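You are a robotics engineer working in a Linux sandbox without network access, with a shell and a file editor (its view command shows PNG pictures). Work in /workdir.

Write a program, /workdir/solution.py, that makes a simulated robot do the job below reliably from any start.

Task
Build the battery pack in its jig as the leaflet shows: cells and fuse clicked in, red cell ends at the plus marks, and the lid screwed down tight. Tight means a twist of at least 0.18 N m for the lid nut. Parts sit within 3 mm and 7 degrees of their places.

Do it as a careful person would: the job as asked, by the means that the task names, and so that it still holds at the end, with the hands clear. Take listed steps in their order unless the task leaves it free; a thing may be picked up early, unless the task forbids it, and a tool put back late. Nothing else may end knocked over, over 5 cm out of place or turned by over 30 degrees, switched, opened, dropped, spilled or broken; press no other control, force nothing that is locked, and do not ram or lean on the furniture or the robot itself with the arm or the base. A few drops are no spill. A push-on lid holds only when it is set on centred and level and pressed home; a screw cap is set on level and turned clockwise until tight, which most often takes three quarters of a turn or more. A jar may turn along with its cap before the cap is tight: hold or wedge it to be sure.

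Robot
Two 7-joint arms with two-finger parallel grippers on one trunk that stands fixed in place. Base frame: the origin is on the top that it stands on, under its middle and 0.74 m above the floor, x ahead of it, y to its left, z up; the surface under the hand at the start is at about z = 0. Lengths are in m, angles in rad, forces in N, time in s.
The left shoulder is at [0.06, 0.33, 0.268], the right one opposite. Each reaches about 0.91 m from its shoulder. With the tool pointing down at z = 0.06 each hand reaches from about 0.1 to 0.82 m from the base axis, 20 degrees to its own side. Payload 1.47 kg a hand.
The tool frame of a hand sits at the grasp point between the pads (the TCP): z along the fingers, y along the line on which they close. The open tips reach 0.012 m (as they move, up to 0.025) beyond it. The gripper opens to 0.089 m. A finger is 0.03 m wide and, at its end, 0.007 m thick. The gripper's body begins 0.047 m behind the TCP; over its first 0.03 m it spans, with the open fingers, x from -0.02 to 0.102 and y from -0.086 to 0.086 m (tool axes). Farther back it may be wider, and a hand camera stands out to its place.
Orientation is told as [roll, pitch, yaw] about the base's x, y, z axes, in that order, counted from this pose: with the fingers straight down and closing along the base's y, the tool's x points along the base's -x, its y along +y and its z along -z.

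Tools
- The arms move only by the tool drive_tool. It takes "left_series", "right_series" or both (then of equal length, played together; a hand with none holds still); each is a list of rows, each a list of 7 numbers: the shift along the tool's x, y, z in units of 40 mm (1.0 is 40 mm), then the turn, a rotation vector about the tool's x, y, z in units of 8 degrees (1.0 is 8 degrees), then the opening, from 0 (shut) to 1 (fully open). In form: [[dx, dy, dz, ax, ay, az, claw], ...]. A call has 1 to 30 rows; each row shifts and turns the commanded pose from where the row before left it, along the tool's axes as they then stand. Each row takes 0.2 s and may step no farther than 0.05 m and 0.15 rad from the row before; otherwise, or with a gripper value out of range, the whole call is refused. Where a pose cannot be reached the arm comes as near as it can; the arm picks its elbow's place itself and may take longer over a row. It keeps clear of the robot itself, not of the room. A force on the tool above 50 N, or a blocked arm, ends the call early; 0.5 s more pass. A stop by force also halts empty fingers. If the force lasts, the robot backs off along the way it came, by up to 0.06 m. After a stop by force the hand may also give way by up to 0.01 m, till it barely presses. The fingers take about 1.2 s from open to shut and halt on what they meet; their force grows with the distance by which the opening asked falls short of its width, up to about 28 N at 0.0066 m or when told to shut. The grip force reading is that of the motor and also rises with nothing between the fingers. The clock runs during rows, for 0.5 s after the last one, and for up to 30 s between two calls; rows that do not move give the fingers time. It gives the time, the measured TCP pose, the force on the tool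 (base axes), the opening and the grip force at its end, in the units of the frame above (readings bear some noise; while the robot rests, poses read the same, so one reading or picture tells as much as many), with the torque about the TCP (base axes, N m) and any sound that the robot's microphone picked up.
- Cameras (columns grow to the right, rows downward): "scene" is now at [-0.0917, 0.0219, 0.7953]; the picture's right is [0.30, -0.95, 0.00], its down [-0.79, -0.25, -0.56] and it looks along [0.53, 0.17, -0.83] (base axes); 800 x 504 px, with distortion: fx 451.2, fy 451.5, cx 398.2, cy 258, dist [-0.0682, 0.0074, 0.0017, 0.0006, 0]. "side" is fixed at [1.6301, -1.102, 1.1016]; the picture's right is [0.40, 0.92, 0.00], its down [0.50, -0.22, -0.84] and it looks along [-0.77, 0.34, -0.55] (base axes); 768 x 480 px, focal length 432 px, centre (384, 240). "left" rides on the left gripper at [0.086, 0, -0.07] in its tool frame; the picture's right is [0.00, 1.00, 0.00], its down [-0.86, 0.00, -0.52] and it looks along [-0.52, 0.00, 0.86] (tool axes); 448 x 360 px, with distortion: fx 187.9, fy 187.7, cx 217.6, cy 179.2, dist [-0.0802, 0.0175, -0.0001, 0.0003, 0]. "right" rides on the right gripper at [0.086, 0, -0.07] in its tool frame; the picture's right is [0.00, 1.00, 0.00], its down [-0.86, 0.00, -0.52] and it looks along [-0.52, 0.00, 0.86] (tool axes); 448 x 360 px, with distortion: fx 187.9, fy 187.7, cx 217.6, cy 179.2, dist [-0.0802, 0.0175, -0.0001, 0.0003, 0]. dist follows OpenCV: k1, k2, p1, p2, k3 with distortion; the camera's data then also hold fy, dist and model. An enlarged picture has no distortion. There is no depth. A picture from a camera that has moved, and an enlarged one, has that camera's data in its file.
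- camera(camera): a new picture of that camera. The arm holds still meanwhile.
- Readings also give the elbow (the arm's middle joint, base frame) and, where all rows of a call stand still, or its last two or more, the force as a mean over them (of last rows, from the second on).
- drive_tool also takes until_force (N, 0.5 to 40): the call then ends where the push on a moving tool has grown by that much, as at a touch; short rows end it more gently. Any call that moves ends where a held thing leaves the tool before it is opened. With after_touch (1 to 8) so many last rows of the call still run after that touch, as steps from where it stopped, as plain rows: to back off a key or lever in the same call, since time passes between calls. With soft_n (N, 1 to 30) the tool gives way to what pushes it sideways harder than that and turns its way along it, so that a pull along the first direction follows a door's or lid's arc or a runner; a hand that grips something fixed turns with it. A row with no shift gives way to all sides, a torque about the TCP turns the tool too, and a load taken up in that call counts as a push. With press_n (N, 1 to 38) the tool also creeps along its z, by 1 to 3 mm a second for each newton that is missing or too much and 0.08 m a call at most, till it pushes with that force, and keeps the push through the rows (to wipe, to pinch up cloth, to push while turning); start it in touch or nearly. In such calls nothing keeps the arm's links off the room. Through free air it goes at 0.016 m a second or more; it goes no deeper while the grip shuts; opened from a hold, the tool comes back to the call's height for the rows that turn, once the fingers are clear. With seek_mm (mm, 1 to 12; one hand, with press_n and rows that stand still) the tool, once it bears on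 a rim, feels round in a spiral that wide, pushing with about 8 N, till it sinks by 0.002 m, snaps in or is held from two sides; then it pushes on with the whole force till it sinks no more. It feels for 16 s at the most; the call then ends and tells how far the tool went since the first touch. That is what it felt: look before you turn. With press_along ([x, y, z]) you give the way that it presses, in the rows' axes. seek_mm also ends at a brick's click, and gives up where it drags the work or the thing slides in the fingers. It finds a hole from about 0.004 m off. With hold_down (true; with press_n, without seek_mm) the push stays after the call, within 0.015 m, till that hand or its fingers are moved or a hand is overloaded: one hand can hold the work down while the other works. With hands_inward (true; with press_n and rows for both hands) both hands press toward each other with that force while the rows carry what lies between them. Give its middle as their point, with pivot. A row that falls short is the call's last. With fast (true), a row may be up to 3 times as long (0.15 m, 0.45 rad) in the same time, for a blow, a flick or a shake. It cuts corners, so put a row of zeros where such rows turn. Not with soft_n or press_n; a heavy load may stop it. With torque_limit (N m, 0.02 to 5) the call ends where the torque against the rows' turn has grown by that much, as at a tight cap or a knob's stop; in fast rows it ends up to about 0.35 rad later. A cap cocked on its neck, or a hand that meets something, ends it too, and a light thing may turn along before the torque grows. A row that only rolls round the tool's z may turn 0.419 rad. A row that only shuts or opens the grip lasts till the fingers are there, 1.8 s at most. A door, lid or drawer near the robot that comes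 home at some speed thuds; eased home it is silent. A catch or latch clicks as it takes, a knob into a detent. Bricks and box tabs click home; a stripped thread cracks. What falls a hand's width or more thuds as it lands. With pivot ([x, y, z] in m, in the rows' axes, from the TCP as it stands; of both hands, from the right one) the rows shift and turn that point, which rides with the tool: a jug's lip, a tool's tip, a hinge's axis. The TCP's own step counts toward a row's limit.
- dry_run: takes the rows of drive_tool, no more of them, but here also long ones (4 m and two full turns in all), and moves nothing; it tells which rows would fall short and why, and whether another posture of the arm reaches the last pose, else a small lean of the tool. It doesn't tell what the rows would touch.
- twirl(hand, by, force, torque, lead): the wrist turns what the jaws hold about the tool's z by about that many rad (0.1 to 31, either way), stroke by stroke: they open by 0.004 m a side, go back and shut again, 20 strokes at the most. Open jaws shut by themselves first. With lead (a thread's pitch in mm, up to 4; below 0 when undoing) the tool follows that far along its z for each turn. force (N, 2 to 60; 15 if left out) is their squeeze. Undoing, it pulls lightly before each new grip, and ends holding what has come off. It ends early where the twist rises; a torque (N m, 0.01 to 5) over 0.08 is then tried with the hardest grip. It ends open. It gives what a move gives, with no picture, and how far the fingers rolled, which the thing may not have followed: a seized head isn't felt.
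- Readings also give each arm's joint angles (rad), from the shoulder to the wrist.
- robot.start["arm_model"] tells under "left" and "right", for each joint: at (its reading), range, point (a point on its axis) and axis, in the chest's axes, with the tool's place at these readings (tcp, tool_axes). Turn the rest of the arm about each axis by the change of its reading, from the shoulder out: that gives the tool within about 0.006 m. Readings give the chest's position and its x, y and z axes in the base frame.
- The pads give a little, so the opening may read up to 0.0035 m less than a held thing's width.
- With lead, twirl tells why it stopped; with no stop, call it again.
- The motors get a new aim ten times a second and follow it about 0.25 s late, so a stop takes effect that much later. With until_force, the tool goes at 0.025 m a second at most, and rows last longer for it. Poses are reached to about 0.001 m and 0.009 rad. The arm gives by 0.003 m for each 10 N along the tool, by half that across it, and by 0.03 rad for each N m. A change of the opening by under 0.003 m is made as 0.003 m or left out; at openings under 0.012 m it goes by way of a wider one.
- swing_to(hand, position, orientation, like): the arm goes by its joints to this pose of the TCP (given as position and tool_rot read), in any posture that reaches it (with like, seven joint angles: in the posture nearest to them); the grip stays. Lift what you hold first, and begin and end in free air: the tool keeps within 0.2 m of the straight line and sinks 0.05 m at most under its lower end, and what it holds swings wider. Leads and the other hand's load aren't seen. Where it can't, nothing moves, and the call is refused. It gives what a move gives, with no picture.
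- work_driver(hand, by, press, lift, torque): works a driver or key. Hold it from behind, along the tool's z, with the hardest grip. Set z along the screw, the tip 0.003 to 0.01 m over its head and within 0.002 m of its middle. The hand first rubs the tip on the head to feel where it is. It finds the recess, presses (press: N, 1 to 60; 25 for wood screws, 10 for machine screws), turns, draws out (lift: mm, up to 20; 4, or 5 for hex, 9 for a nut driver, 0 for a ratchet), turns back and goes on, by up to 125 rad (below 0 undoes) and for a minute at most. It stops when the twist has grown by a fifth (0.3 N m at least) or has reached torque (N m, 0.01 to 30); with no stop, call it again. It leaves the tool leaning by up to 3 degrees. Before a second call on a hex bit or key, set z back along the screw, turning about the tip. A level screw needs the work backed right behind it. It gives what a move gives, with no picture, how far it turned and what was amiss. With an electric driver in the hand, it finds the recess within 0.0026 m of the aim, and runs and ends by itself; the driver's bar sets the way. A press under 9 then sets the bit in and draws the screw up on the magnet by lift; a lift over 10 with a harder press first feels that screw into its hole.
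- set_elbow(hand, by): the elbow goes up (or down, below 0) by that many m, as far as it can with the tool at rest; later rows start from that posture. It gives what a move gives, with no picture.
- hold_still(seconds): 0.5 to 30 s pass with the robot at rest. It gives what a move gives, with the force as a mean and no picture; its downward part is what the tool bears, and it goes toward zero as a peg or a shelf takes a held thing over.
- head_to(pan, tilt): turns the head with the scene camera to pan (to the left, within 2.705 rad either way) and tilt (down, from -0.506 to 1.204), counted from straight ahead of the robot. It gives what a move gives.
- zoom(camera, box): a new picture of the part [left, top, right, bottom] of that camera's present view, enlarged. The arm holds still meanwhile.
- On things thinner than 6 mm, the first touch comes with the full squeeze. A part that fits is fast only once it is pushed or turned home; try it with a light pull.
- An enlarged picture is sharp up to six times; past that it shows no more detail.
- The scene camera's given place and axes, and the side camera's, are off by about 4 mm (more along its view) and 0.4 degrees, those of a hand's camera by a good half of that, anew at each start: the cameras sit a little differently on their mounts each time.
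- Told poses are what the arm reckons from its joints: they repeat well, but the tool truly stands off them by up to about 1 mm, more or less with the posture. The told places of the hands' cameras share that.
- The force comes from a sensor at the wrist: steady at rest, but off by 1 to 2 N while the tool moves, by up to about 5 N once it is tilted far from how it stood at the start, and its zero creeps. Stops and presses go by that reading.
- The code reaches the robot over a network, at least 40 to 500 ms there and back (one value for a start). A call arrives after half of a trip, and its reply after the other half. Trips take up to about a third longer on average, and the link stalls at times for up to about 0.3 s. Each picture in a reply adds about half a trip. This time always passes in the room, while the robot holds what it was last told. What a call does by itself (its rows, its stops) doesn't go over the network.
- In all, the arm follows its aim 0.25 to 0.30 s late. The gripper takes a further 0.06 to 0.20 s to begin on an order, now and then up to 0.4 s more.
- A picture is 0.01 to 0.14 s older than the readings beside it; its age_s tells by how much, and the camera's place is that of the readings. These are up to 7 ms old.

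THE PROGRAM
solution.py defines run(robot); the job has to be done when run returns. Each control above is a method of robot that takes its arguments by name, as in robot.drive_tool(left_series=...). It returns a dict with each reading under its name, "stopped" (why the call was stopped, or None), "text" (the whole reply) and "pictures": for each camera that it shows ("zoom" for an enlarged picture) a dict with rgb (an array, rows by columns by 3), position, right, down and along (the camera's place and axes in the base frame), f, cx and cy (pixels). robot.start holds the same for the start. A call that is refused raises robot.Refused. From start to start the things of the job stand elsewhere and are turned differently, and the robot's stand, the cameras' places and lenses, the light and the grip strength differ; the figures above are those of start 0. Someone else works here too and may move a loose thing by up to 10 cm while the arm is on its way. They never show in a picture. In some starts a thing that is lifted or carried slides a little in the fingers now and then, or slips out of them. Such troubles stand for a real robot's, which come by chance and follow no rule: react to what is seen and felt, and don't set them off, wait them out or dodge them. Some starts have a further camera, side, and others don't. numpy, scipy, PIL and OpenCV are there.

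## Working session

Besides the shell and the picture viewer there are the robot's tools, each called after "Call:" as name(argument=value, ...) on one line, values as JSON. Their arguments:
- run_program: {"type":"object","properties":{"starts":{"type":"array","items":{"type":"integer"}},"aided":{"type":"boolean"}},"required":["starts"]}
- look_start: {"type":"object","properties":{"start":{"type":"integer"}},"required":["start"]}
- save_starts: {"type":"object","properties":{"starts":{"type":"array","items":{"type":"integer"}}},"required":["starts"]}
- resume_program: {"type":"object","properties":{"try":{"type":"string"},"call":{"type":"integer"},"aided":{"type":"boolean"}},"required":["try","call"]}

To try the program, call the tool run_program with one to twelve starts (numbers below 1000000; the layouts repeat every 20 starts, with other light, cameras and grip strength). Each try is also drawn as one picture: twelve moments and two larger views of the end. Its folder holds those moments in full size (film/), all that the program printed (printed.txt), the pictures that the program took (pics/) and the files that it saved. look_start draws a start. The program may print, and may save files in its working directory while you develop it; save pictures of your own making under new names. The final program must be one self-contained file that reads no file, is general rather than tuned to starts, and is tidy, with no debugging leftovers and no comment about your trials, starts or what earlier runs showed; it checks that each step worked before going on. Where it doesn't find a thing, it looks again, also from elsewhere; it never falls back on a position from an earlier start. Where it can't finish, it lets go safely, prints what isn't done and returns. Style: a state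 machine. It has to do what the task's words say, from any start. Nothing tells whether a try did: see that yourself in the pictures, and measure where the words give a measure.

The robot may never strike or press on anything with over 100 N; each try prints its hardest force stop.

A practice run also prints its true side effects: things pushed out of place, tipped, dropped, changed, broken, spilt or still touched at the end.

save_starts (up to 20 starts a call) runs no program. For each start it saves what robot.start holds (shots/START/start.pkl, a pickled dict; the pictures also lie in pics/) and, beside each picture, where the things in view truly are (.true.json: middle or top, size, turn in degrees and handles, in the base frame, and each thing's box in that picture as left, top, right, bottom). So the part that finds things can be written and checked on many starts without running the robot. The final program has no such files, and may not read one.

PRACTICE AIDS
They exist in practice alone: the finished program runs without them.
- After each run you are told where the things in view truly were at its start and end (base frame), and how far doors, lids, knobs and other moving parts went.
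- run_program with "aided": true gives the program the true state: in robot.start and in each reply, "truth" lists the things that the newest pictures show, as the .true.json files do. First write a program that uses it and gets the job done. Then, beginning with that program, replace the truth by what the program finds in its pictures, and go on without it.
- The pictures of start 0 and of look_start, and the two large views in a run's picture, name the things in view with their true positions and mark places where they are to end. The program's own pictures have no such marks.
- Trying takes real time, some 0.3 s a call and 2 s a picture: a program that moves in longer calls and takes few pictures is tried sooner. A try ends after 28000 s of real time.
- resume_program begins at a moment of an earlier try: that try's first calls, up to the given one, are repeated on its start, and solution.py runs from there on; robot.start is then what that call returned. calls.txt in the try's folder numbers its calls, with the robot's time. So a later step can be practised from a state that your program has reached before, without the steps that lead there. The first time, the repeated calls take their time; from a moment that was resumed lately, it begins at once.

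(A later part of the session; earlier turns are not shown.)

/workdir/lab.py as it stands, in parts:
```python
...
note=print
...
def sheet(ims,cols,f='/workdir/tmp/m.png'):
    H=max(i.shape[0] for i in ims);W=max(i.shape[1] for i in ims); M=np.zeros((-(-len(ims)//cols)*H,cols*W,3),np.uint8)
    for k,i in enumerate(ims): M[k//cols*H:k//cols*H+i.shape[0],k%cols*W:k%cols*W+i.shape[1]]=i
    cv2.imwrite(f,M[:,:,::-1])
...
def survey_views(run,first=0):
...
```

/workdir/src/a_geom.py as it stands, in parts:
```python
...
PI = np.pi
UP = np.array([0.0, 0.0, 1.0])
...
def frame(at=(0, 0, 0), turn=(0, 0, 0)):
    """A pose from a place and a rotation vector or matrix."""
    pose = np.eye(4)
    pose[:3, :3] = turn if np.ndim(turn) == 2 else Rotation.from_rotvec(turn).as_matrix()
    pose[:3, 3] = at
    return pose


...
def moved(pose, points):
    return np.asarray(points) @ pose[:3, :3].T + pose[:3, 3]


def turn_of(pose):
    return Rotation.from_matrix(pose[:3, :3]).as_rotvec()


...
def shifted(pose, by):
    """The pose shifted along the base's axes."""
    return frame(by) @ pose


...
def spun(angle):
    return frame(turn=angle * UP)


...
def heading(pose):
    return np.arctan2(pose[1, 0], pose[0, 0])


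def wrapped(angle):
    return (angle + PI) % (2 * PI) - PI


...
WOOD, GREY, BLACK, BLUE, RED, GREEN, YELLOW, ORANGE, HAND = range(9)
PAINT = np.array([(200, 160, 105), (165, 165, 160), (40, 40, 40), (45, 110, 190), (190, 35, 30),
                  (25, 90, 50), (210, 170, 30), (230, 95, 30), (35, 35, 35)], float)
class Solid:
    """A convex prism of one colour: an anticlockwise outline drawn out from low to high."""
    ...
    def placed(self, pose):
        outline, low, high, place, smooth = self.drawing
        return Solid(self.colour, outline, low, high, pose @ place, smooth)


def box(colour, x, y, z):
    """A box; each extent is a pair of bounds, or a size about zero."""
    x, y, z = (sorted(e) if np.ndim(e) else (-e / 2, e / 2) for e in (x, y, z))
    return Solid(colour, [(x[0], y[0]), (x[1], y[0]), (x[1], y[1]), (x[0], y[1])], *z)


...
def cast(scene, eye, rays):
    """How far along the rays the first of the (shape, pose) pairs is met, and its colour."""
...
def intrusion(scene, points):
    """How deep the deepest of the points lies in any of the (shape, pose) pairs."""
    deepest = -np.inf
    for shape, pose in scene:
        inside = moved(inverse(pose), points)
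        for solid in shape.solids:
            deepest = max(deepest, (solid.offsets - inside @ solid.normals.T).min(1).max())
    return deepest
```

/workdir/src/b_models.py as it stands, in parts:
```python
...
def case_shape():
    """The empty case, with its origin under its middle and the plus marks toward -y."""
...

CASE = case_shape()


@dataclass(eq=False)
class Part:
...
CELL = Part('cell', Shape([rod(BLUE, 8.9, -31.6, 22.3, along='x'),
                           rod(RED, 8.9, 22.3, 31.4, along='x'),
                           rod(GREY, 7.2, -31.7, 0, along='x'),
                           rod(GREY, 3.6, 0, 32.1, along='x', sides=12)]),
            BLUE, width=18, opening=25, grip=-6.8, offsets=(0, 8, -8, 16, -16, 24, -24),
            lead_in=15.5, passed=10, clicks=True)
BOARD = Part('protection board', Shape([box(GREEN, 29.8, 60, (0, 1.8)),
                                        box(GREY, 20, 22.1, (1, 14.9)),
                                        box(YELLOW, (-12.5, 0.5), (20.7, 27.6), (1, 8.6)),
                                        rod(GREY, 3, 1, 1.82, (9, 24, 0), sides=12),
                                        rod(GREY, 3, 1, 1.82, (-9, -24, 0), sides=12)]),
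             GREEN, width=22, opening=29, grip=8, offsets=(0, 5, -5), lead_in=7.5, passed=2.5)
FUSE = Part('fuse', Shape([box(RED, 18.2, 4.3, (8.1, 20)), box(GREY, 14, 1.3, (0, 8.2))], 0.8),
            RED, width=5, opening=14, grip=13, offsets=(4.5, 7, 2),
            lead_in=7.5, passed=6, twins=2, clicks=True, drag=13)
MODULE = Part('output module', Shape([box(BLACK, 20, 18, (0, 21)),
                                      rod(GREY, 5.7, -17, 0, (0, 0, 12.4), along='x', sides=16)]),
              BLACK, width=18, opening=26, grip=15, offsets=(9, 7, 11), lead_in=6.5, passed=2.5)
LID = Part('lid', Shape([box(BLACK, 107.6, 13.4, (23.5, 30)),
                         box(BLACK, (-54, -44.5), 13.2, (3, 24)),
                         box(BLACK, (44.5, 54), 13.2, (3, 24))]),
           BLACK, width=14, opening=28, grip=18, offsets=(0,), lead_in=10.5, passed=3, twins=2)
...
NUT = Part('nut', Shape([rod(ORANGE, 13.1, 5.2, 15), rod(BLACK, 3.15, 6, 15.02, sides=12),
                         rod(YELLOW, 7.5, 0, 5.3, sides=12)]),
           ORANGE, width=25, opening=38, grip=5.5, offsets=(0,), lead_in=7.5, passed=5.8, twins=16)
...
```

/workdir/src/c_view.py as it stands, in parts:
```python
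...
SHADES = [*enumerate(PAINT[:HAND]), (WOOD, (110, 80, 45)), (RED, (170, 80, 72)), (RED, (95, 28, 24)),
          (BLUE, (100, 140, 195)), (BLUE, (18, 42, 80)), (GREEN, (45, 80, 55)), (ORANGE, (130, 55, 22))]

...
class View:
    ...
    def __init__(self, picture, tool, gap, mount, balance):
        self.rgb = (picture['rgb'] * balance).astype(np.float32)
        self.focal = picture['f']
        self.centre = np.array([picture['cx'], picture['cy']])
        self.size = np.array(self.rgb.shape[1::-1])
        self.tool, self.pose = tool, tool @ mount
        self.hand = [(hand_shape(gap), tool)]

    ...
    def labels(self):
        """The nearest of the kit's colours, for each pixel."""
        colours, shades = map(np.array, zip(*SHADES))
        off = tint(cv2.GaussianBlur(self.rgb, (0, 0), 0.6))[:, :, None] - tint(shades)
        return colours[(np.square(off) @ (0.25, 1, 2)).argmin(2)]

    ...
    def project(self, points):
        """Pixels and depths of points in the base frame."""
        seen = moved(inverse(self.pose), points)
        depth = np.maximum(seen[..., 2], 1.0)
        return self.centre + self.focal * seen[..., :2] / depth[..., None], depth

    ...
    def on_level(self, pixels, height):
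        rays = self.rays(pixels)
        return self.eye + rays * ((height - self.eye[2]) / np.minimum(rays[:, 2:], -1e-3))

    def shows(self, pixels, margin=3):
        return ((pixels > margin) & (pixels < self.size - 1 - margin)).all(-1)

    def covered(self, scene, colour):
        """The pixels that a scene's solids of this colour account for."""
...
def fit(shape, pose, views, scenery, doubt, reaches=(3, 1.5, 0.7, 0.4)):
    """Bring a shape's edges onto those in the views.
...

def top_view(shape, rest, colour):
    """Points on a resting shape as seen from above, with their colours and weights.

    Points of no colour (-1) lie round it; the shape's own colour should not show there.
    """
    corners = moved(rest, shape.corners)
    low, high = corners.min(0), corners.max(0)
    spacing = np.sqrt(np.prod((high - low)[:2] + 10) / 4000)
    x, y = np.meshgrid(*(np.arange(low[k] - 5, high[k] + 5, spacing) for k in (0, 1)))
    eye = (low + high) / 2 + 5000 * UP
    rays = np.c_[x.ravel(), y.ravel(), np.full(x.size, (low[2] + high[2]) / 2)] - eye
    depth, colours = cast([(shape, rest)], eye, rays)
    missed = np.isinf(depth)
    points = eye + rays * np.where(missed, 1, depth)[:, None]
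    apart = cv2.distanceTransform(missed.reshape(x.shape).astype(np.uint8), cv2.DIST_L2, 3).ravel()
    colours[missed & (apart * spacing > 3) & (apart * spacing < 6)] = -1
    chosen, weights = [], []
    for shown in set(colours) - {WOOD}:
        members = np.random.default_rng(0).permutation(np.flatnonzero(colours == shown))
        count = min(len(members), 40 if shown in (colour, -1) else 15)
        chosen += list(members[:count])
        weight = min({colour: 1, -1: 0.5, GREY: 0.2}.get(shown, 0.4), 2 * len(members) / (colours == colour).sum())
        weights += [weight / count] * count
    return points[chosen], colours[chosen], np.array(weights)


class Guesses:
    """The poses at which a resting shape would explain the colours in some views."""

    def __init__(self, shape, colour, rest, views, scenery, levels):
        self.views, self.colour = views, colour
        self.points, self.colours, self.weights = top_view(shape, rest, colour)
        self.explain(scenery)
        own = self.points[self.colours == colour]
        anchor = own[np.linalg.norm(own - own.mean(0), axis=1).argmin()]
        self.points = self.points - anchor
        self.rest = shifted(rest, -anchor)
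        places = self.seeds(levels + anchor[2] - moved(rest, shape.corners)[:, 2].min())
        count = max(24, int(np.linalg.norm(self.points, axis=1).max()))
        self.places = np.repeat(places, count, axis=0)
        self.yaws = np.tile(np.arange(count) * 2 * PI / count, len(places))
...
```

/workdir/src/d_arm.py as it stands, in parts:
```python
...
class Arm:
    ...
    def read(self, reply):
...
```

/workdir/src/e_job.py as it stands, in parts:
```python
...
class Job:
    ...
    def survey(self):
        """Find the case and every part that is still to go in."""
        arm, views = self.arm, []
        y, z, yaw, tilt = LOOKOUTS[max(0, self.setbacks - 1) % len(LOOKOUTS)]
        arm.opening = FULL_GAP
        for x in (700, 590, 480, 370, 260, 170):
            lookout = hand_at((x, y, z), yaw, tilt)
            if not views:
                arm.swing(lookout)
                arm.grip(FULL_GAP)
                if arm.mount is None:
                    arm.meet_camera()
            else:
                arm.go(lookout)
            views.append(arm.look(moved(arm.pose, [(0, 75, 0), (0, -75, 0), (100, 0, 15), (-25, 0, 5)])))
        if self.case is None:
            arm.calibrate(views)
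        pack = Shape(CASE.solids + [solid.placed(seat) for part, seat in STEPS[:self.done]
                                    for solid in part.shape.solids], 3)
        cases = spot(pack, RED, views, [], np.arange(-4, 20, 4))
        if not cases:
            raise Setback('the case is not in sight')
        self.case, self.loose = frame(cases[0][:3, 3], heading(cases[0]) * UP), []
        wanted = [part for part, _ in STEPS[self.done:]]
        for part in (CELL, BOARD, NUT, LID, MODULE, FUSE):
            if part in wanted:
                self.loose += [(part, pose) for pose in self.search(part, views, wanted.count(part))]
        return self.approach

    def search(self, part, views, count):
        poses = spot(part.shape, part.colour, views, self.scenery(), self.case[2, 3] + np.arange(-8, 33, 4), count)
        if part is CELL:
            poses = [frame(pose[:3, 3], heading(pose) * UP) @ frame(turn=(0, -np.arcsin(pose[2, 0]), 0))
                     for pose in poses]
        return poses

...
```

View /workdir/tmp/m2.png

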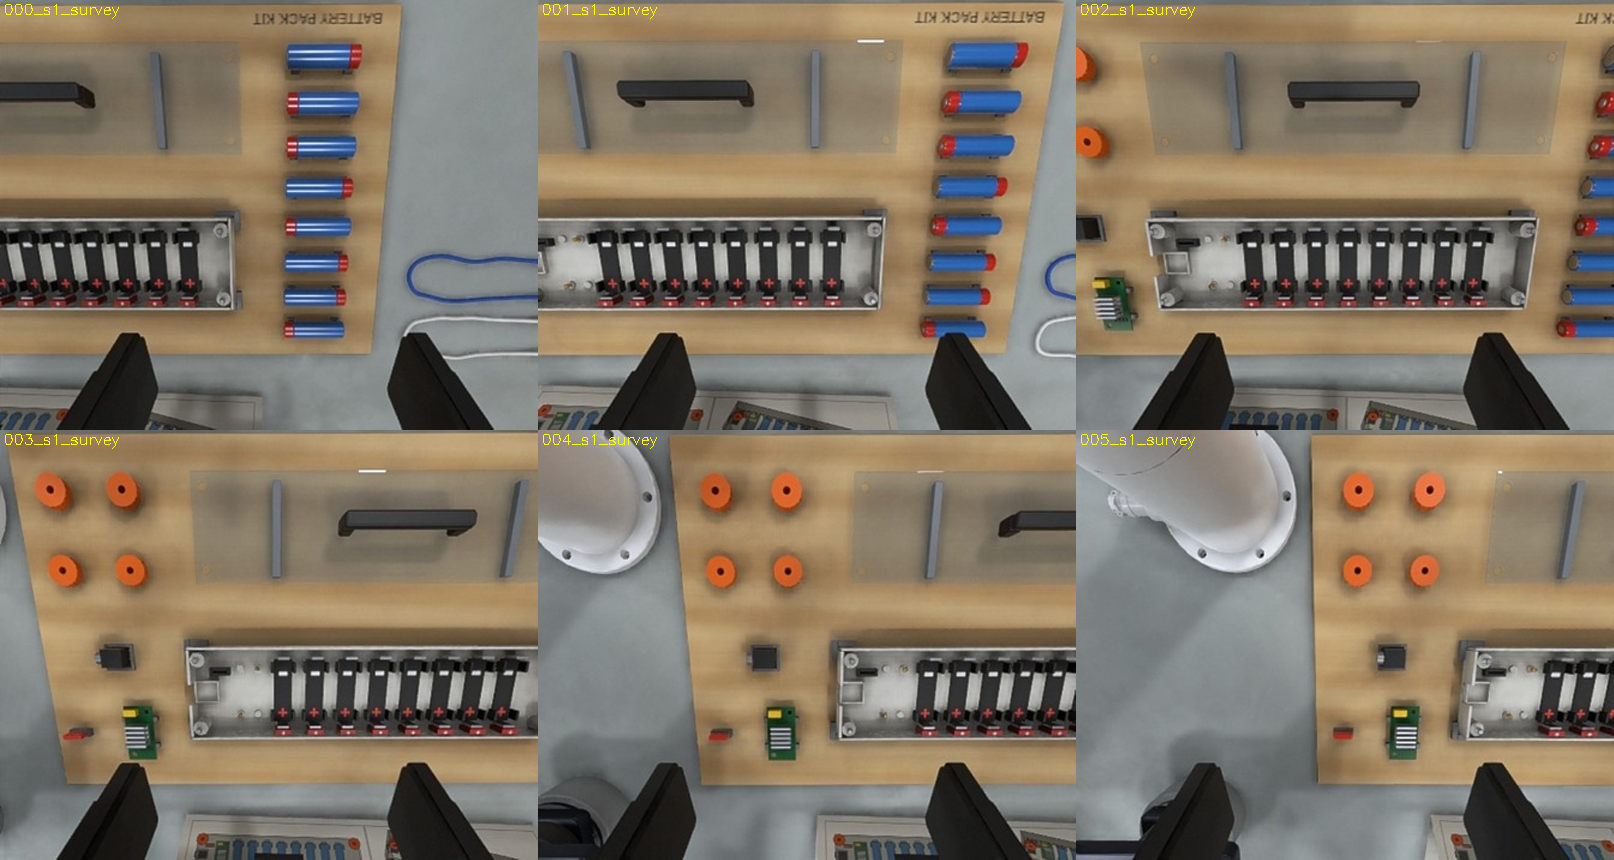

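```bash
cd /workdir; python3 - <<'E'
import re
s=open('src/c_view.py').read()
s=s.replace("(GREEN, (45, 80, 55)), (ORANGE, (130, 55, 22))]","(GREEN, (45, 80, 55)), (ORANGE, (130, 55, 22)),\n          (ORANGE, (180, 100, 45))]")
old=s[s.index("def top_view"):]
new='''def top_view(shape, rest, colour):
    """Points on a resting shape as seen from above, with their colours and weights.

    Points of no colour (-1) lie round it; the shape's own colour should not show there.
    The first point lies amid the widest patch of the own colour.
    """
    corners = moved(rest, shape.corners)
    low, high = corners.min(0), corners.max(0)
    spacing = np.sqrt(np.prod((high - low)[:2] + 10) / 4000)
    x, y = np.meshgrid(*(np.arange(low[k] - 5, high[k] + 5, spacing) for k in (0, 1)))
    eye = (low + high) / 2 + 5000 * UP
    rays = np.c_[x.ravel(), y.ravel(), np.full(x.size, (low[2] + high[2]) / 2)] - eye
    depth, colours = cast([(shape, rest)], eye, rays)
    missed = np.isinf(depth)
    points = eye + rays * np.where(missed, 1, depth)[:, None]
    apart, within = (spacing * cv2.distanceTransform(mask.reshape(x.shape).astype(np.uint8), cv2.DIST_L2, 3).ravel()
                     for mask in (missed, colours == colour))
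    colours[(apart > 3) & (apart < 6)] = -1
    chosen, weights = [(within - 0.02 * np.linalg.norm(rays[:, :2], axis=1)).argmax()], [0]
    for shown in set(colours) - {WOOD}:
        members = np.random.default_rng(0).permutation(np.flatnonzero(colours == shown))
        count = min(len(members), 40 if shown in (colour, -1) else 15)
        weight = {colour: 1, -1: 0.5, GREY: 0.2}.get(shown, 0.4)
        chosen += list(members[:count])
        weights += [min(weight, 2 * len(members) / (colours == colour).sum()) / count] * count
    return points[chosen], colours[chosen], np.array(weights)


class Guesses:
    """The poses in a region at which a resting shape would explain the colours in some views."""

    def __init__(self, shape, colour, rest, views, scenery, region):
        self.views, self.colour = views, colour
        points, self.colours, self.weights = top_view(shape, rest, colour)
        self.points, self.rest = points - points[0], shifted(rest, -points[0])
        self.explain(scenery)
        places = self.seeds(region, -moved(self.rest, shape.corners)[:, 2].min())
        count = max(24, int(np.linalg.norm(self.points, axis=1).max()))
        self.places = np.repeat(places, count, axis=0)
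        self.yaws = np.tile(np.arange(count) * 2 * PI / count, len(places))
        self.rank()

    def explain(self, scenery):
        """Rate each pixel for each colour: 1 if it has it, -1 if not, 0 if that tells nothing."""
        self.evidence = []
        for view in self.views:
            maps = np.zeros((HAND + 1, *view.labels.shape), np.int8)
            for colour in set(self.colours) - {-1}:
                maps[colour] = np.where(view.labels == colour, ~view.covered(scenery, colour), -1)
            maps[-1] = -np.maximum(maps[self.colour], 0)
            self.evidence.append((maps, ~view.covered(view.hand, HAND)))

    def votes(self, points, colours):
        """The summed evidence for points of these colours, and how many views show each."""
        total = shown = 0
        for view, (maps, free) in zip(self.views, self.evidence):
            pixels = view.project(points)[0]
            x, y = np.moveaxis(np.clip(pixels.round(), 0, view.size - 1).astype(int), -1, 0)
            seen = view.shows(pixels, 0) & free[y, x]
            total, shown = total + maps[colours, y, x] * seen, shown + seen
        return total, shown

    def seeds(self, region, height):
        """Places this high over the region's levels that have the shape's colour in two views or more."""
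        places = []
        for view, (maps, free) in zip(self.views, self.evidence):
            pixels = np.argwhere((maps[self.colour] > 0) & free)[:, ::-1]
            pixels = pixels[::max(1, len(pixels) // 4000)]
            for level in np.arange(region.corners[:, 2].min() + 1, region.corners[:, 2].max(), 4):
                places.append(view.on_level(pixels, level + height))
        places = np.concatenate(places)
        places = places[region.depth(places - height * UP) > 0]
        places = places[np.unique((places / 3).round(), axis=0, return_index=True)[1]]
        total, shown = self.votes(places, self.colour)
        places = places[(total >= 2) & (total >= shown - 2)]
        return places[::len(places) // 3000 + 1]

    def rank(self):
        """Score the guesses, best first, and forget the poor ones."""
        self.scores = np.zeros(len(self.yaws))
        for yaw in np.unique(self.yaws):
            some = self.yaws == yaw
            total, shown = self.votes(self.places[some, None] + moved(spun(yaw), self.points), self.colours)
            weights = self.weights * (self.colours >= 0)
            self.scores[some] = total @ self.weights / np.maximum(shown @ weights, 1.5 * weights.sum())
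        self.keep(np.argsort(-self.scores)[:(self.scores > 0.15).sum()])

    def keep(self, some):
        self.places, self.yaws, self.scores = self.places[some], self.yaws[some], self.scores[some]

    def take(self):
        """The best guess left; those much like it are dropped."""
        pose = frame(self.places[0], self.yaws[0] * UP) @ self.rest
        self.keep((np.linalg.norm(self.places - self.places[0], axis=1) > 8)
                  | (abs(wrapped(self.yaws - self.yaws[0])) > 0.6))
        return pose


def spot(shape, colour, views, scenery, region, count=1, rests=(np.eye(4),)):
    """Find up to count things of a shape that rest in a region and that the scenery does not account for."""
    guesses = [Guesses(shape, colour, rest, views, scenery, region) for rest in rests]
    grain = np.mean([(view.eye[2] - region.middle[2]) / view.focal for view in views])
    reaches = (5, 3, 1.5, max(0.5, grain))
    found = []
    for _ in range(count + 6):
        best = max(guesses, key=lambda some: some.scores[:1].sum())
        if len(found) == count or not len(best.scores):
            break
        score = best.scores[0]
        guess = best.take()
        others = scenery + [(shape, pose) for pose in found]
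        turns = abs(guess[2, :3]) * 0.2 + 0.001
        pose, share = fit(shape, guess, views, others, np.r_[5, 5, 5, turns], reaches)
        if share < 0.5:
            leaning, more = fit(shape, guess, views, others, (5, 5, 5, 0.2, 0.2, 0.2), (8, 5) + reaches)
            if more > share + 0.2:
                pose, share = leaning, more
        note(f'  spot {colour} score {score:.2f} share {share:.2f} at {pose[:3, 3].round(1)} {np.degrees(turn_of(pose)).round(0)}')
        if share > 0.3 and score + share > 0.75:
            found.append(pose)
            for some in guesses:
                some.explain(others + [(shape, pose)])
                some.rank()
    return found
'''
s=s.replace(old,new); open('src/c_view.py','w').write(s)
s=open('src/a_geom.py').read()
s=s.replace('''        return Solid(self.colour, outline, low, high, pose @ place, smooth)
''','''        return Solid(self.colour, outline, low, high, pose @ place, smooth)

    def depth(self, points):
        """How far inside the points lie; below 0 for those outside."""
        return (self.offsets - points @ self.normals.T).min(1)
''')
s=s.replace("(solid.offsets - inside @ solid.normals.T).min(1).max()","solid.depth(inside).max()")
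open('src/a_geom.py','w').write(s)
s=open('src/b_models.py').read()
s=s.replace('''CASE = case_shape()
''','''CASE = case_shape()
TABLE = box(WOOD, (0, 1000), (-500, 600), (-5, 20))       # where the case may stand
AROUND_CASE = box(WOOD, (-440, 430), (-135, 330), (-11, 34))   # where parts may lie: not on the leaflet
''')
open('src/b_models.py','w').write(s)
s=open('src/e_job.py').read()
s=s.replace("np.arange(-4, 20, 4))","TABLE)").replace("self.case[2, 3] + np.arange(-8, 33, 4)","AROUND_CASE.placed(self.case)")
open('src/e_job.py','w').write(s)
E
cat > t14.py <<'E'
from lab import *
import lab
for r in sys.argv[1:]:
    vs=survey_views('runs/'+r); print(r); t=time.time()
    c=spot(CASE,RED,vs,[],TABLE)[0]; c=frame(c[:3,3],heading(c)*UP); sc=[(CASE,c)]
    lab.note=print
    for p,n in ((CELL,8),(BOARD,1),(NUT,4),(LID,1),(MODULE,1),(FUSE,1)):
        if p is CELL: lab.note=lambda *a:0
        else: lab.note=print
        f=spot(p.shape,p.colour,vs,sc,AROUND_CASE.placed(c),n); sc+=[(p.shape,q) for q in f]
        if p is CELL: print('  cells',len(f),np.array([q[2,3] for q in f]))
    print(time.time()-t)
E
python3 t14.py 018_start7 019_start2 019_start5 019_start17 019_start19
```

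```text
018_start7
  spot 4 score 0.74 share 0.60 at [477.  150.4   7.9] [-0.  0.  0.]
  cells 8 [14.43 14.28 14.32 15.22 15.03 14.57 14.52 14.85]
  spot 5 score 0.22 share 0.62 at [232.2 105.5  14.3] [ 0. -0. -0.]
  spot 7 score 0.79 share 0.63 at [242.  330.5   7.8] [   0.    0. -159.]
  spot 7 score 0.78 share 0.64 at [180.1 265.5   7.6] [ -0.  -0. 131.]
  spot 7 score 0.77 share 0.63 at [242.1 265.5   7.7] [  0.  -0. 162.]
  spot 7 score 0.75 share 0.64 at [180.  330.4   7.7] [  0.  -0. -81.]
  spot 2 score 0.81 share 0.63 at [486.5 300.8  12.7] [ 0.  0. -0.]
  spot 2 score 0.78 share 0.29 at [218.8 187.3  11.5] [ 0.  0. -1.]
  spot 2 score 0.76 share 0.36 at [218.9 186.3  11.3] [ 0. -0. -6.]
  spot 4 score 0.93 share 0.64 at [169.7 104.1   8.7] [  14.   -7. -176.]
35.652737855911255
019_start2
  spot 4 score 0.84 share 0.47 at [477.5 151.    8.9] [ 0. -0. -0.]
  cells 8 [16.45 16.11 17.13 16.66 18.75 18.65 17.82 19.15]
  spot 5 score 0.16 share 0.42 at [231.8 106.2  13.2] [0. 0. 0.]
  spot 7 score 0.77 share 0.56 at [180.5 266.7   7.2] [  0.   0. -45.]
  spot 7 score 0.72 share 0.52 at [242.5 267.    7.1] [ -0.   0. -69.]
  spot 7 score 0.64 share 0.47 at [180.8 331.6   7.8] [   0.    0. -123.]
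  spot 7 score 0.41 share 0.56 at [243.1 331.8   7.7] [-0.  0. 72.]
  spot 2 score 0.67 share 0.58 at [488.4 301.8  12.3] [ 0. -0. -0.]
  spot 2 score 0.74 share 0.38 at [217.8 190.2  10.1] [-0.  0. -2.]
  spot 4 score 0.93 share 0.35 at [166.7 106.    7.2] [  -0.    0. -179.]
33.36725568771362
019_start5
  spot 4 score 0.82 share 0.51 at [476.9 150.4   8.3] [-0.  0.  0.]
  cells 8 [17.74 18.3  17.12 17.2  17.32 16.53 15.93 16.28]
  spot 5 score 0.20 share 0.49 at [232.  104.7  14.5] [ 0. -0.  0.]
  spot 5 score 0.15 share 0.49 at [232.1 104.7  14.7] [ 0. -0.  0.]
  spot 7 score 0.72 share 0.57 at [179.4 264.5   8.3] [0. 0. 2.]
  spot 7 score 0.50 share 0.48 at [241.4 264.3   7.9] [ -0.  -0. 135.]
  spot 7 score 0.25 share 0.55 at [178.9 329.4   7.3] [  0.   0. -64.]
  spot 2 score 0.80 share 0.50 at [485.9 300.3  15.2] [ 0.  0. -0.]
  spot 2 score 0.73 share 0.27 at [216.1 184.3   7.7] [  0.  -0. -14.]
  spot 2 score 0.65 share 0.23 at [217.9 185.6   3.9] [ 0.  0. -4.]
  spot 2 score 0.62 share 0.23 at [218.3 185.1   1.7] [  -0.   -0. -142.]
  spot 2 score 0.60 share 0.24 at [218.2 185.7  -1. ] [ -0.   0. 110.]
  spot 2 score 0.58 share 0.22 at [216.7 185.8   4.6] [  -0.   -0. -153.]
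  spot 2 score 0.58 share 0.21 at [218.4 185.3   2.8] [  -0.   -0. -107.]
  spot 2 score 0.57 share 0.22 at [217.9 185.2   9.2] [ -0.   0. -78.]
  spot 4 score 0.94 share 0.72 at [169.3 102.8   8.2] [  12.   -9. -176.]
32.8859589099884
019_start17
  spot 4 score 0.83 share 0.64 at [475.1 151.4   7.8] [0. 0. 0.]
  cells 8 [14.32 13.95 15.25 14.81 14.64 15.4  14.93 14.56]
  spot 5 score 0.33 share 0.60 at [230.2 106.3  14.7] [ 0.  0. -0.]
  spot 7 score 0.76 share 0.65 at [178.6 266.3   8.1] [ 0.  0. -1.]
  spot 7 score 0.76 share 0.56 at [240.5 266.3   8. ] [ 0.  0. 63.]
  spot 7 score 0.73 share 0.62 at [178.5 331.2   8.2] [ -0.  -0. -22.]
  spot 7 score 0.73 share 0.63 at [240.6 331.    8.1] [  -0.    0. -147.]
  spot 2 score 0.82 share 0.63 at [485.4 301.4  13.7] [ 0. -0.  0.]
  spot 2 score 0.78 share 0.44 at [215.3 186.    8.1] [-0.  0. -1.]
  spot 4 score 0.93 share 0.73 at [168.2 105.3  10.4] [  13.   -8. -176.]
35.118043661117554
019_start19
  spot 4 score 0.76 share 0.51 at [476.6 151.3   8.9] [0. 0. 0.]
  cells 8 [15.21 15.68 15.71 15.34 14.95 15.47 15.74 15.56]
  spot 5 score 0.18 share 0.59 at [232.3 106.6  16.1] [0. 0. 0.]
  spot 7 score 0.78 share 0.80 at [179.8 265.8   9.5] [  0.   0. -21.]
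  spot 7 score 0.76 share 0.72 at [241.6 265.9  10. ] [ -0.   0. 162.]
  spot 7 score 0.71 share 0.74 at [179.6 330.5  10.2] [ 0. -0. 49.]
  spot 7 score 0.69 share 0.69 at [241.4 330.8   9.9] [ -0.  -0. -47.]
  spot 2 score 0.79 share 0.53 at [485.6 301.3  16. ] [ 0. -0. -0.]
  spot 2 score 0.80 share 0.04 at [52.3 37.2  6.7] [  -0.    0. -102.]
  spot 2 score 0.78 share 0.07 at [57.2 47.6 23.8] [  -0.    0. -121.]
  spot 2 score 0.74 share 0.07 at [64.2 44.4 39.6] [ -0.  -0. 147.]
  spot 2 score 0.74 share 0.02 at [60.4 50.3 32.5] [  -0.    0. -120.]
  spot 2 score 0.73 share 0.33 at [217.7 186.9  12. ] [ 0. -0. -7.]
  spot 4 score 0.93 share 0.57 at [167.5 106.3  10.6] [ -0.   0. 179.]
36.06847620010376
```

```bash
cd /workdir; cat > t15.py <<'E'
from lab import *
vs=survey_views('runs/018_start7')
pts,cols,w=top_view(BOARD.shape,np.eye(4),GREEN)
P=moved(frame((232.2,105.5,14.3)),pts)
for v in vs:
    px=v.project(P)[0]; ok=v.shows(px,0)
    if not ok.any(): continue
    x,y=np.clip(px.round(),0,v.size-1).astype(int).T
    print(v.name[-16:],{int(c):(round(w[cols==c].sum(),2),np.bincount(v.labels[y,x][(cols==c)&ok],minlength=8).tolist()) for c in set(cols)})
E
python3 t15.py
```

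```text
02_s1_survey.pkl {1: (np.float64(0.2), [0, 11, 2, 0, 0, 2, 0, 0]), 5: (np.float64(1.0), [1, 12, 2, 0, 0, 26, 0, 0]), 6: (np.float64(0.18), [5, 0, 0, 0, 0, 0, 0, 10]), -1: (np.float64(0.5), [32, 1, 0, 0, 0, 7, 0, 0])}
03_s1_survey.pkl {1: (np.float64(0.2), [0, 10, 3, 0, 0, 2, 0, 0]), 5: (np.float64(1.0), [0, 11, 1, 0, 0, 29, 0, 0]), 6: (np.float64(0.18), [5, 0, 0, 0, 0, 0, 4, 6]), -1: (np.float64(0.5), [29, 4, 7, 0, 0, 0, 0, 0])}
04_s1_survey.pkl {1: (np.float64(0.2), [0, 11, 2, 0, 0, 2, 0, 0]), 5: (np.float64(1.0), [1, 4, 6, 0, 0, 30, 0, 0]), 6: (np.float64(0.18), [4, 0, 0, 0, 0, 0, 9, 2]), -1: (np.float64(0.5), [38, 2, 0, 0, 0, 0, 0, 0])}
05_s1_survey.pkl {1: (np.float64(0.2), [0, 9, 4, 0, 0, 2, 0, 0]), 5: (np.float64(1.0), [0, 14, 1, 0, 0, 25, 1, 0]), 6: (np.float64(0.18), [6, 0, 0, 0, 0, 0, 1, 8]), -1: (np.float64(0.5), [38, 0, 2, 0, 0, 0, 0, 0])}
```

```bash
cd /workdir; cat >> t15.py <<'E'
ims=[]
for v in vs[2:]:
    px=v.project(P)[0]; c=px.mean(0).round().astype(int); 
    for src in (np.clip(v.rgb,0,255).astype(np.uint8),PAINT[v.labels].astype(np.uint8)):
        im=cv2.resize(cv2.copyMakeBorder(src,40,40,40,40,0)[c[1]:c[1]+80,c[0]:c[0]+80],None,fx=5,fy=5,interpolation=cv2.INTER_NEAREST)
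        for p,k in zip((px-c+40.5)*5,cols): cv2.circle(im,tuple(p.astype(int).tolist()),3,{-1:(255,0,255),GREEN:(0,255,0),GREY:(255,255,255),YELLOW:(255,0,0)}[k],-1)
        ims.append(im)
sheet(ims[::2]+ims[1::2],4)
E
python3 t15.py >/dev/null
```

```text
(no output)
```

View /workdir/tmp/m.png

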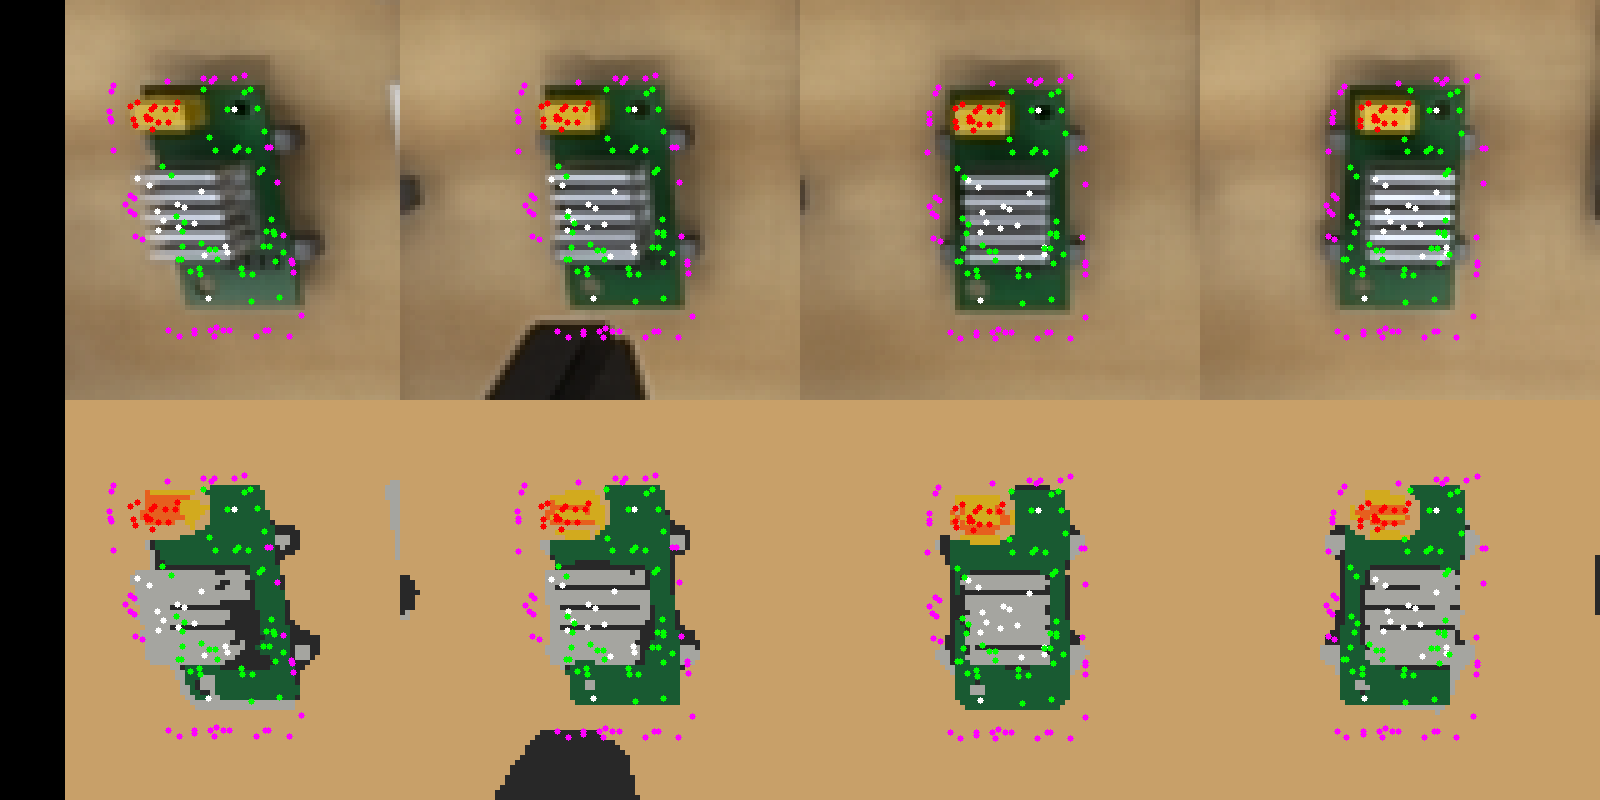

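```bash
cd /workdir; python3 - <<'E'
s=open('src/c_view.py').read()
s=s.replace("          (ORANGE, (180, 100, 45))]","          (ORANGE, (175, 95, 45)), (YELLOW, (205, 165, 60))]")
old=s[s.index("    apart, within = "):s.index("class Guesses")]
new='''
    def inside(mask):
        return spacing * cv2.distanceTransform(mask.reshape(x.shape).astype(np.uint8), cv2.DIST_L2, 3).ravel()

    colours[abs(inside(missed) - 4.5) < 1.5] = -1
    chosen, weights = [(inside(colours == colour) - 0.02 * np.linalg.norm(rays[:, :2], axis=1)).argmax()], [0]
    for shown in set(colours) - {WOOD}:
        patch = inside(colours == shown)
        members = np.random.default_rng(0).permutation(np.flatnonzero(patch > 0.35 * patch.max()))
        members = list(members[:40 if shown in (colour, -1) else 15])
        weight = {colour: 1, -1: 0.5, GREY: 0.2}.get(shown, 0.4)
        chosen += members
        weights += [min(weight, 2 * (patch > 0).sum() / (colours == colour).sum()) / len(members)] * len(members)
    return points[chosen], colours[chosen], np.array(weights)


'''
s=s.replace(old,new); open('src/c_view.py','w').write(s)
E
python3 t14.py 018_start7 019_start2 019_start5 019_start17 019_start19 | grep -v "cells 8"; ls runs/016_start1/out | head -80 | tr '\n' ' '; ls runs/009_start0/out | tr '\n' ' '
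```

```text
018_start7
  spot 4 score 0.83 share 0.60 at [477.  150.4   7.8] [-0.  0.  0.]
  spot 5 score 0.84 share 0.61 at [232.2 105.5  14.2] [ 0. -0. -0.]
  spot 7 score 0.81 share 0.65 at [242.  330.5   7.8] [  0.  -0. -89.]
  spot 7 score 0.79 share 0.66 at [179.9 330.4   7.7] [   0.    0. -170.]
  spot 7 score 0.78 share 0.63 at [242.  265.5   7.7] [   0.    0. -169.]
  spot 7 score 0.78 share 0.64 at [180.1 265.5   7.5] [   0.    0. -142.]
  spot 2 score 0.96 share 0.64 at [486.8 300.4  14.1] [ -0.  -0. 180.]
  spot 2 score 0.81 share 0.37 at [218.9 186.3  11.4] [ 0.  0. -6.]
  spot 4 score 0.95 share 0.70 at [164.9 104.4   9.7] [ 14.   7. 179.]
36.89216065406799
019_start2
  spot 4 score 0.89 share 0.47 at [477.5 151.    8.9] [ 0. -0. -0.]
  spot 5 score 0.72 share 0.42 at [231.8 106.2  13.1] [0. 0. 0.]
  spot 7 score 0.79 share 0.56 at [180.5 266.7   7.3] [  0.  -0. -38.]
  spot 7 score 0.78 share 0.49 at [242.5 267.    7.1] [  0.   0. 134.]
  spot 7 score 0.73 share 0.48 at [180.8 331.7   7.8] [  0.   0. -51.]
  spot 7 score 0.59 share 0.56 at [243.1 331.8   7.7] [   0.   -0. -169.]
  spot 2 score 0.76 share 0.54 at [487.2 303.    8.7] [ -0.  -0. 180.]
  spot 2 score 0.78 share 0.32 at [217.4 186.3   9.1] [-0. -0. -5.]
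  spot 4 score 0.92 share 0.38 at [166.9 107.2  10.3] [ 0. -0.  2.]
35.31826972961426
019_start5
  spot 4 score 0.87 share 0.51 at [476.9 150.4   8.3] [-0.  0.  0.]
  spot 5 score 0.84 share 0.49 at [232.  104.7  14.5] [ 0. -0.  0.]
  spot 7 score 0.79 share 0.57 at [179.4 264.5   8.3] [0. 0. 2.]
  spot 7 score 0.65 share 0.48 at [241.3 264.3   7.8] [  -0.    0. -159.]
  spot 7 score 0.45 share 0.56 at [178.9 329.5   7.1] [  0.   0. -92.]
  spot 7 score 0.21 share 0.51 at [240.9 329.4   8. ] [ -0.  -0. 146.]
  spot 2 score 0.94 share 0.51 at [485.9 300.1  15.6] [ -0.  -0. 180.]
  spot 2 score 0.78 share 0.35 at [217.6 184.8  10.1] [-0. -0.  7.]
  spot 4 score 0.95 share 0.76 at [165.5 102.5   7.6] [ -10.  -10. -179.]
34.66889500617981
019_start17
  spot 4 score 0.89 share 0.64 at [475.1 151.4   7.8] [0. 0. 0.]
  spot 5 score 0.85 share 0.60 at [230.2 106.3  14.7] [ 0.  0. -0.]
  spot 7 score 0.79 share 0.63 at [240.6 331.    8.1] [  -0.    0. -147.]
  spot 7 score 0.79 share 0.65 at [178.5 266.3   8.1] [  -0.    0. -144.]
  spot 7 score 0.78 share 0.62 at [178.5 331.2   8.2] [   0.   -0. -141.]
  spot 7 score 0.78 share 0.56 at [240.4 266.3   8. ] [ -0.   0. -58.]
  spot 2 score 0.95 share 0.62 at [485.4 301.4  13.7] [   0.    0. -180.]
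  spot 2 score 0.85 share 0.44 at [215.3 186.    8.1] [-0.  0. -1.]
  spot 4 score 0.94 share 0.71 at [163.  105.1   9.7] [ 15.   7. 178.]
35.772897243499756
019_start19
  spot 4 score 0.85 share 0.51 at [476.6 151.3   8.9] [0. 0. 0.]
  spot 5 score 0.71 share 0.59 at [232.3 106.6  16.1] [0. 0. 0.]
  spot 7 score 0.81 share 0.69 at [241.4 330.8   9.9] [ -0.   0. 179.]
  spot 7 score 0.79 share 0.81 at [179.8 265.8   9.6] [  0.   0. -52.]
  spot 7 score 0.78 share 0.74 at [179.6 330.5  10.2] [   0.   -0. -169.]
  spot 7 score 0.77 share 0.71 at [241.5 265.9   9.9] [   0.    0. -127.]
  spot 2 score 0.93 share 0.53 at [485.8 301.1  16.5] [ -0.  -0. 180.]
  spot 2 score 0.89 share 0.01 at [52.9 35.4  6.8] [  -0.    0. -136.]
  spot 2 score 0.87 share 0.09 at [57.  48.4 34.4] [ -0.   0. 172.]
  spot 2 score 0.85 share 0.06 at [52.5 44.7 26.7] [ -0.  -0. 176.]
  spot 2 score 0.84 share 0.03 at [51.3 36.1  7.1] [  0.  -0. -90.]
  spot 2 score 0.83 share 0.02 at [58.  45.6 22.9] [  -0.    0. -136.]
  spot 2 score 0.81 share 0.07 at [57.8 34.5 15.3] [  -0.    0. -169.]
  spot 2 score 0.81 share 0.25 at [44.9 27.5  7.2] [-49. -19. 162.]
  spot 4 score 0.94 share 0.57 at [167.5 106.3  10.7] [-0.  0. -1.]
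35.9735803604126
board_0hov.pkl board_0hov.png board_1held.pkl board_1held.png board_2wide.pkl board_2wide.png board_3near.pkl board_3near.png board_4done.pkl board_4done.png board_blk7.pkl board_blk7.png board_blk8.pkl board_blk8.png board_blk9.pkl board_blk9.png cell0_0hov.pkl cell0_0hov.png cell0_1held.pkl cell0_1held.png cell0_2wide.pkl cell0_2wide.png cell0_3near.pkl cell0_3near.png cell0_4done.pkl cell0_4done.png cell0_blk0.pkl cell0_blk0.png cell1_0hov.pkl cell1_0hov.png cell1_1held.pkl cell1_1held.png cell1_2wide.pkl cell1_2wide.png cell1_3near.pkl cell1_3near.png cell1_4done.pkl cell1_4done.png cell2_0hov.pkl cell2_0hov.png cell2_1held.pkl cell2_1held.png cell2_2wide.pkl cell2_2wide.png cell2_3near.pkl cell2_3near.png cell2_4done.pkl cell2_4done.png cell3_0hov.pkl cell3_0hov.png cell3_1held.pkl cell3_1held.png cell3_2wide.pkl cell3_2wide.png cell3_3near.pkl cell3_3near.png cell3_4done.pkl cell3_4done.png cell3_blk1.pkl cell3_blk1.png cell3_blk2.pkl cell3_blk2.png cell3_blk3.pkl cell3_blk3.png cell3_blk4.pkl cell3_blk4.png cell3_blk5.pkl cell3_blk5.png cell4_0hov.pkl cell4_0hov.png cell4_1held.pkl cell4_1held.png cell4_2wide.pkl cell4_2wide.png cell4_3near.pkl cell4_3near.png cell4_4done.pkl cell4_4done.png cell5_0hov.pkl cell5_0hov.png board_00.pkl board_00.png board_01.pkl board_01.png board_03.pkl board_03.png board_04.pkl board_04.png board_06.pkl board_06.png board_07.pkl board_07.png cell_11.pkl cell_11.png cell_12.pkl cell_12.png cell_13.pkl cell_13.png fuse_00.pkl fuse_00.png fuse_01.pkl fuse_01.png fuse_03.pkl fuse_03.png fuse_06.pkl fuse_06.png handle_08.pkl handle_08.png handle_10.pkl handle_10.png handle_11.pkl handle_11.png handle_14.pkl handle_14.png handle_15.pkl handle_15.png holder_00.pkl holder_00.png holder_02.pkl holder_02.png holder_04.pkl holder_04.png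 holder_07.pkl holder_07.png lidA_08.pkl lidA_08.png lidA_09.pkl lidA_09.png lidA_10.pkl lidA_10.png lidA_15.pkl lidA_15.png lidB_11.pkl lidB_11.png lidB_12.pkl lidB_12.png lidB_13.pkl lidB_13.png mod_00.pkl mod_00.png mod_01.pkl mod_01.png mod_02.pkl mod_02.png mod_03.pkl mod_03.png mod_04.pkl mod_04.png mod_06.pkl mod_06.png mod_07.pkl mod_07.png nut_01.pkl nut_01.png nut_02.pkl nut_02.png nut_04.pkl nut_04.png nut_06.pkl nut_06.png 
```

```bash
cd /workdir; python3 - <<'E'
s=open('src/c_view.py').read()
s=s.replace('''        self.rgb = (picture['rgb'] * balance).astype(np.float32)
''','''        self.rgb, self.brightest = (picture['rgb'] * balance).astype(np.float32), 255 * balance
''')
s=s.replace('''        colours, shades = map(np.array, zip(*SHADES))
''','''        colours, shades = map(np.array, zip(*SHADES))
        colours, shades = np.r_[colours, colours], np.minimum(np.r_[shades, 1.2 * shades], self.brightest)
''')
s=s.replace("          (ORANGE, (175, 95, 45)), (YELLOW","          (YELLOW")
s=s.replace('''    def take(self):
        """The best guess left; those much like it are dropped."""
        pose = frame(self.places[0], self.yaws[0] * UP) @ self.rest
        self.keep((np.linalg.norm(self.places - self.places[0], axis=1) > 8)
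                  | (abs(wrapped(self.yaws - self.yaws[0])) > 0.6))
        return pose
''','''    def best(self):
        return frame(self.places[0], self.yaws[0] * UP) @ self.rest

    def drop_best(self, apart, turned):
        """Forget the best guess and those much like it."""
        self.keep((np.linalg.norm((self.places - self.places[0])[:, :2], axis=1) > apart)
                  | (abs(wrapped(self.yaws - self.yaws[0])) > turned))
''')
s=s.replace('''        score = best.scores[0]
        guess = best.take()
''','''        score, guess = best.scores[0], best.best()
''')
s=s.replace('''        if share > 0.3 and score + share > 0.75:
''','''        best.drop_best(*((6, 0.6) if share > 0.15 else (15, PI)))
        if share > 0.2 and score + share > 0.8:
''')
open('src/c_view.py','w').write(s)
s=open('src/b_models.py').read()
s=s.replace("(-440, 430)","(-390, 430)")
open('src/b_models.py','w').write(s)
E
python3 t14.py  019_start2 019_start5 019_start19 | grep -v "cells 8"; cat t12.py
```

```text
019_start2
  spot 4 score 0.88 share 0.47 at [477.5 151.    8.9] [ 0. -0. -0.]
  spot 5 score 0.71 share 0.42 at [231.9 106.4  13.5] [0. 0. 0.]
  spot 7 score 0.77 share 0.57 at [180.5 266.8   7.2] [   0.    0. -121.]
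  spot 7 score 0.40 share 0.47 at [242.5 267.    6.9] [  -0.   -0. -130.]
  spot 7 score 0.27 share 0.46 at [180.8 331.6   7.8] [  -0.    0. -138.]
  spot 7 score 0.24 share 0.47 at [180.8 331.6   7.8] [  0.  -0. 131.]
  spot 7 score 0.22 share 0.47 at [180.8 331.6   7.7] [  0.   0. -93.]
  spot 2 score 0.91 share 0.58 at [488.4 301.8  12.2] [ -0.  -0. 180.]
  spot 2 score 0.76 share 0.32 at [217.4 186.3   9.1] [-0. -0. -5.]
  spot 4 score 0.92 share 0.38 at [166.9 107.2  10.3] [ 0. -0.  2.]
36.563722133636475
019_start5
  spot 4 score 0.89 share 0.51 at [476.9 150.4   8.3] [-0.  0.  0.]
  spot 5 score 0.74 share 0.49 at [232.1 104.7  14.6] [ 0. -0.  0.]
  spot 7 score 0.49 share 0.57 at [179.4 264.5   8.2] [  -0.    0. -148.]
  spot 2 score 0.91 share 0.51 at [485.9 300.1  15.6] [ -0.  -0. 180.]
  spot 2 score 0.69 share 0.32 at [217.1 183.3   8.7] [-0. -0. -4.]
  spot 4 score 0.90 share 0.73 at [168.3 102.9   8.5] [   5.   -9. -179.]
37.087191104888916
019_start19
  spot 4 score 0.83 share 0.51 at [476.6 151.3   8.9] [0. 0. 0.]
  spot 5 score 0.67 share 0.59 at [232.3 106.6  16.1] [0. 0. 0.]
  spot 7 score 0.78 share 0.80 at [179.8 265.8   9.6] [  -0.    0. -173.]
  spot 7 score 0.78 share 0.72 at [241.6 265.9  10. ] [ -0.   0. 162.]
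  spot 7 score 0.42 share 0.74 at [179.6 330.5  10.1] [   0.   -0. -100.]
  spot 7 score 0.26 share 0.71 at [241.4 330.8   9.9] [ -0.  -0. 135.]
  spot 2 score 0.90 share 0.53 at [485.8 301.1  16.5] [ -0.  -0. 180.]
  spot 2 score 0.76 share 0.32 at [217.4 187.3  11.4] [-0.  0.  9.]
  spot 4 score 0.94 share 0.57 at [167.5 106.3  10.7] [  0.   0. 179.]
36.09805393218994
from lab import *
for s in map(int,sys.argv[1:]):
    vs=[lv(f'runs/016_start{s}/out/s{k}_f.pkl') for k in range(3)]
    t=time.time(); c=spot(CASE,RED,vs,[],np.arange(-4,17,4.)); print('case',round(time.time()-t,1))
    sc=[(CASE,c[0])]
    for part,n in((CELL,8),(BOARD,1),(NUT,4),(LID,1),(MODULE,1),(FUSE,1)):
        t=time.time(); f=spot(part.shape,part.colour,vs,sc,c[0][2,3]+np.arange(-8,33,4.),n); sc+=[(part.shape,p) for p in f]; print(part.name,len(f),round(time.time()-t,1))
```

```bash
cd /workdir; cat > t16.py <<'E'
from lab import *
for r in ('018_start7','019_start2','019_start5','019_start17','019_start19'):
    vs=survey_views('runs/'+r); print(r,vs[0].brightest)
    for v in vs[3:]:
        row=[]
        for p in ((180+8,265,22),(242+8,265,22),(180+8,330,22),(242+8,330,22),(210,300,8),(290,360,8)):
            x,y=v.project(np.array(p,float))[0].round().astype(int); row.append(np.median(v.rgb[y-1:y+2,x-1:x+2].reshape(-1,3),0).astype(int).tolist())
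        print('  ',row)
E
python3 t16.py
```

```text
018_start7 [288.39 303.57 336.46]
   [[217, 97, 35], [205, 91, 31], [203, 96, 48], [195, 89, 38], [175, 146, 105], [157, 128, 91]]
   [[213, 95, 34], [203, 92, 39], [196, 88, 36], [221, 102, 46], [171, 142, 102], [178, 150, 106]]
   [[223, 102, 44], [216, 103, 55], [228, 107, 51], [235, 120, 72], [183, 152, 109], [188, 158, 114]]
019_start2 [239.51 275.18 311.65]
   [[218, 99, 37], [211, 91, 30], [239, 133, 83], [236, 116, 58], [180, 150, 107], [197, 165, 117]]
   [[205, 94, 36], [196, 89, 41], [221, 105, 51], [229, 112, 56], [170, 143, 103], [190, 159, 116]]
   [[216, 104, 50], [216, 110, 67], [238, 121, 64], [239, 138, 89], [180, 151, 109], [205, 174, 128]]
019_start5 [161.4  176.27 194.15]
   [[161, 84, 32], [161, 82, 32], [161, 98, 61], [160, 87, 45], [155, 133, 100], [147, 123, 91]]
   [[161, 90, 36], [161, 90, 44], [161, 94, 47], [161, 105, 56], [160, 138, 102], [161, 147, 110]]
   [[161, 89, 45], [161, 94, 57], [161, 98, 54], [161, 112, 76], [153, 132, 98], [161, 141, 107]]
019_start17 [279.81 285.45 319.79]
   [[213, 98, 36], [205, 91, 32], [231, 119, 70], [221, 105, 52], [176, 150, 105], [181, 150, 107]]
   [[223, 100, 37], [212, 98, 46], [234, 110, 50], [246, 117, 56], [185, 155, 110], [204, 171, 121]]
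   [[217, 100, 47], [200, 99, 57], [233, 113, 55], [239, 126, 80], [178, 151, 106], [194, 163, 117]]
019_start19 [223.36 233.23 244.02]
   [[221, 103, 39], [209, 94, 35], [221, 116, 68], [211, 100, 50], [185, 153, 108], [172, 142, 100]]
   [[194, 86, 30], [186, 85, 34], [186, 85, 39], [204, 99, 46], [158, 130, 91], [176, 145, 103]]
   [[198, 91, 36], [189, 88, 43], [208, 102, 47], [209, 108, 61], [169, 139, 97], [177, 148, 104]]
```

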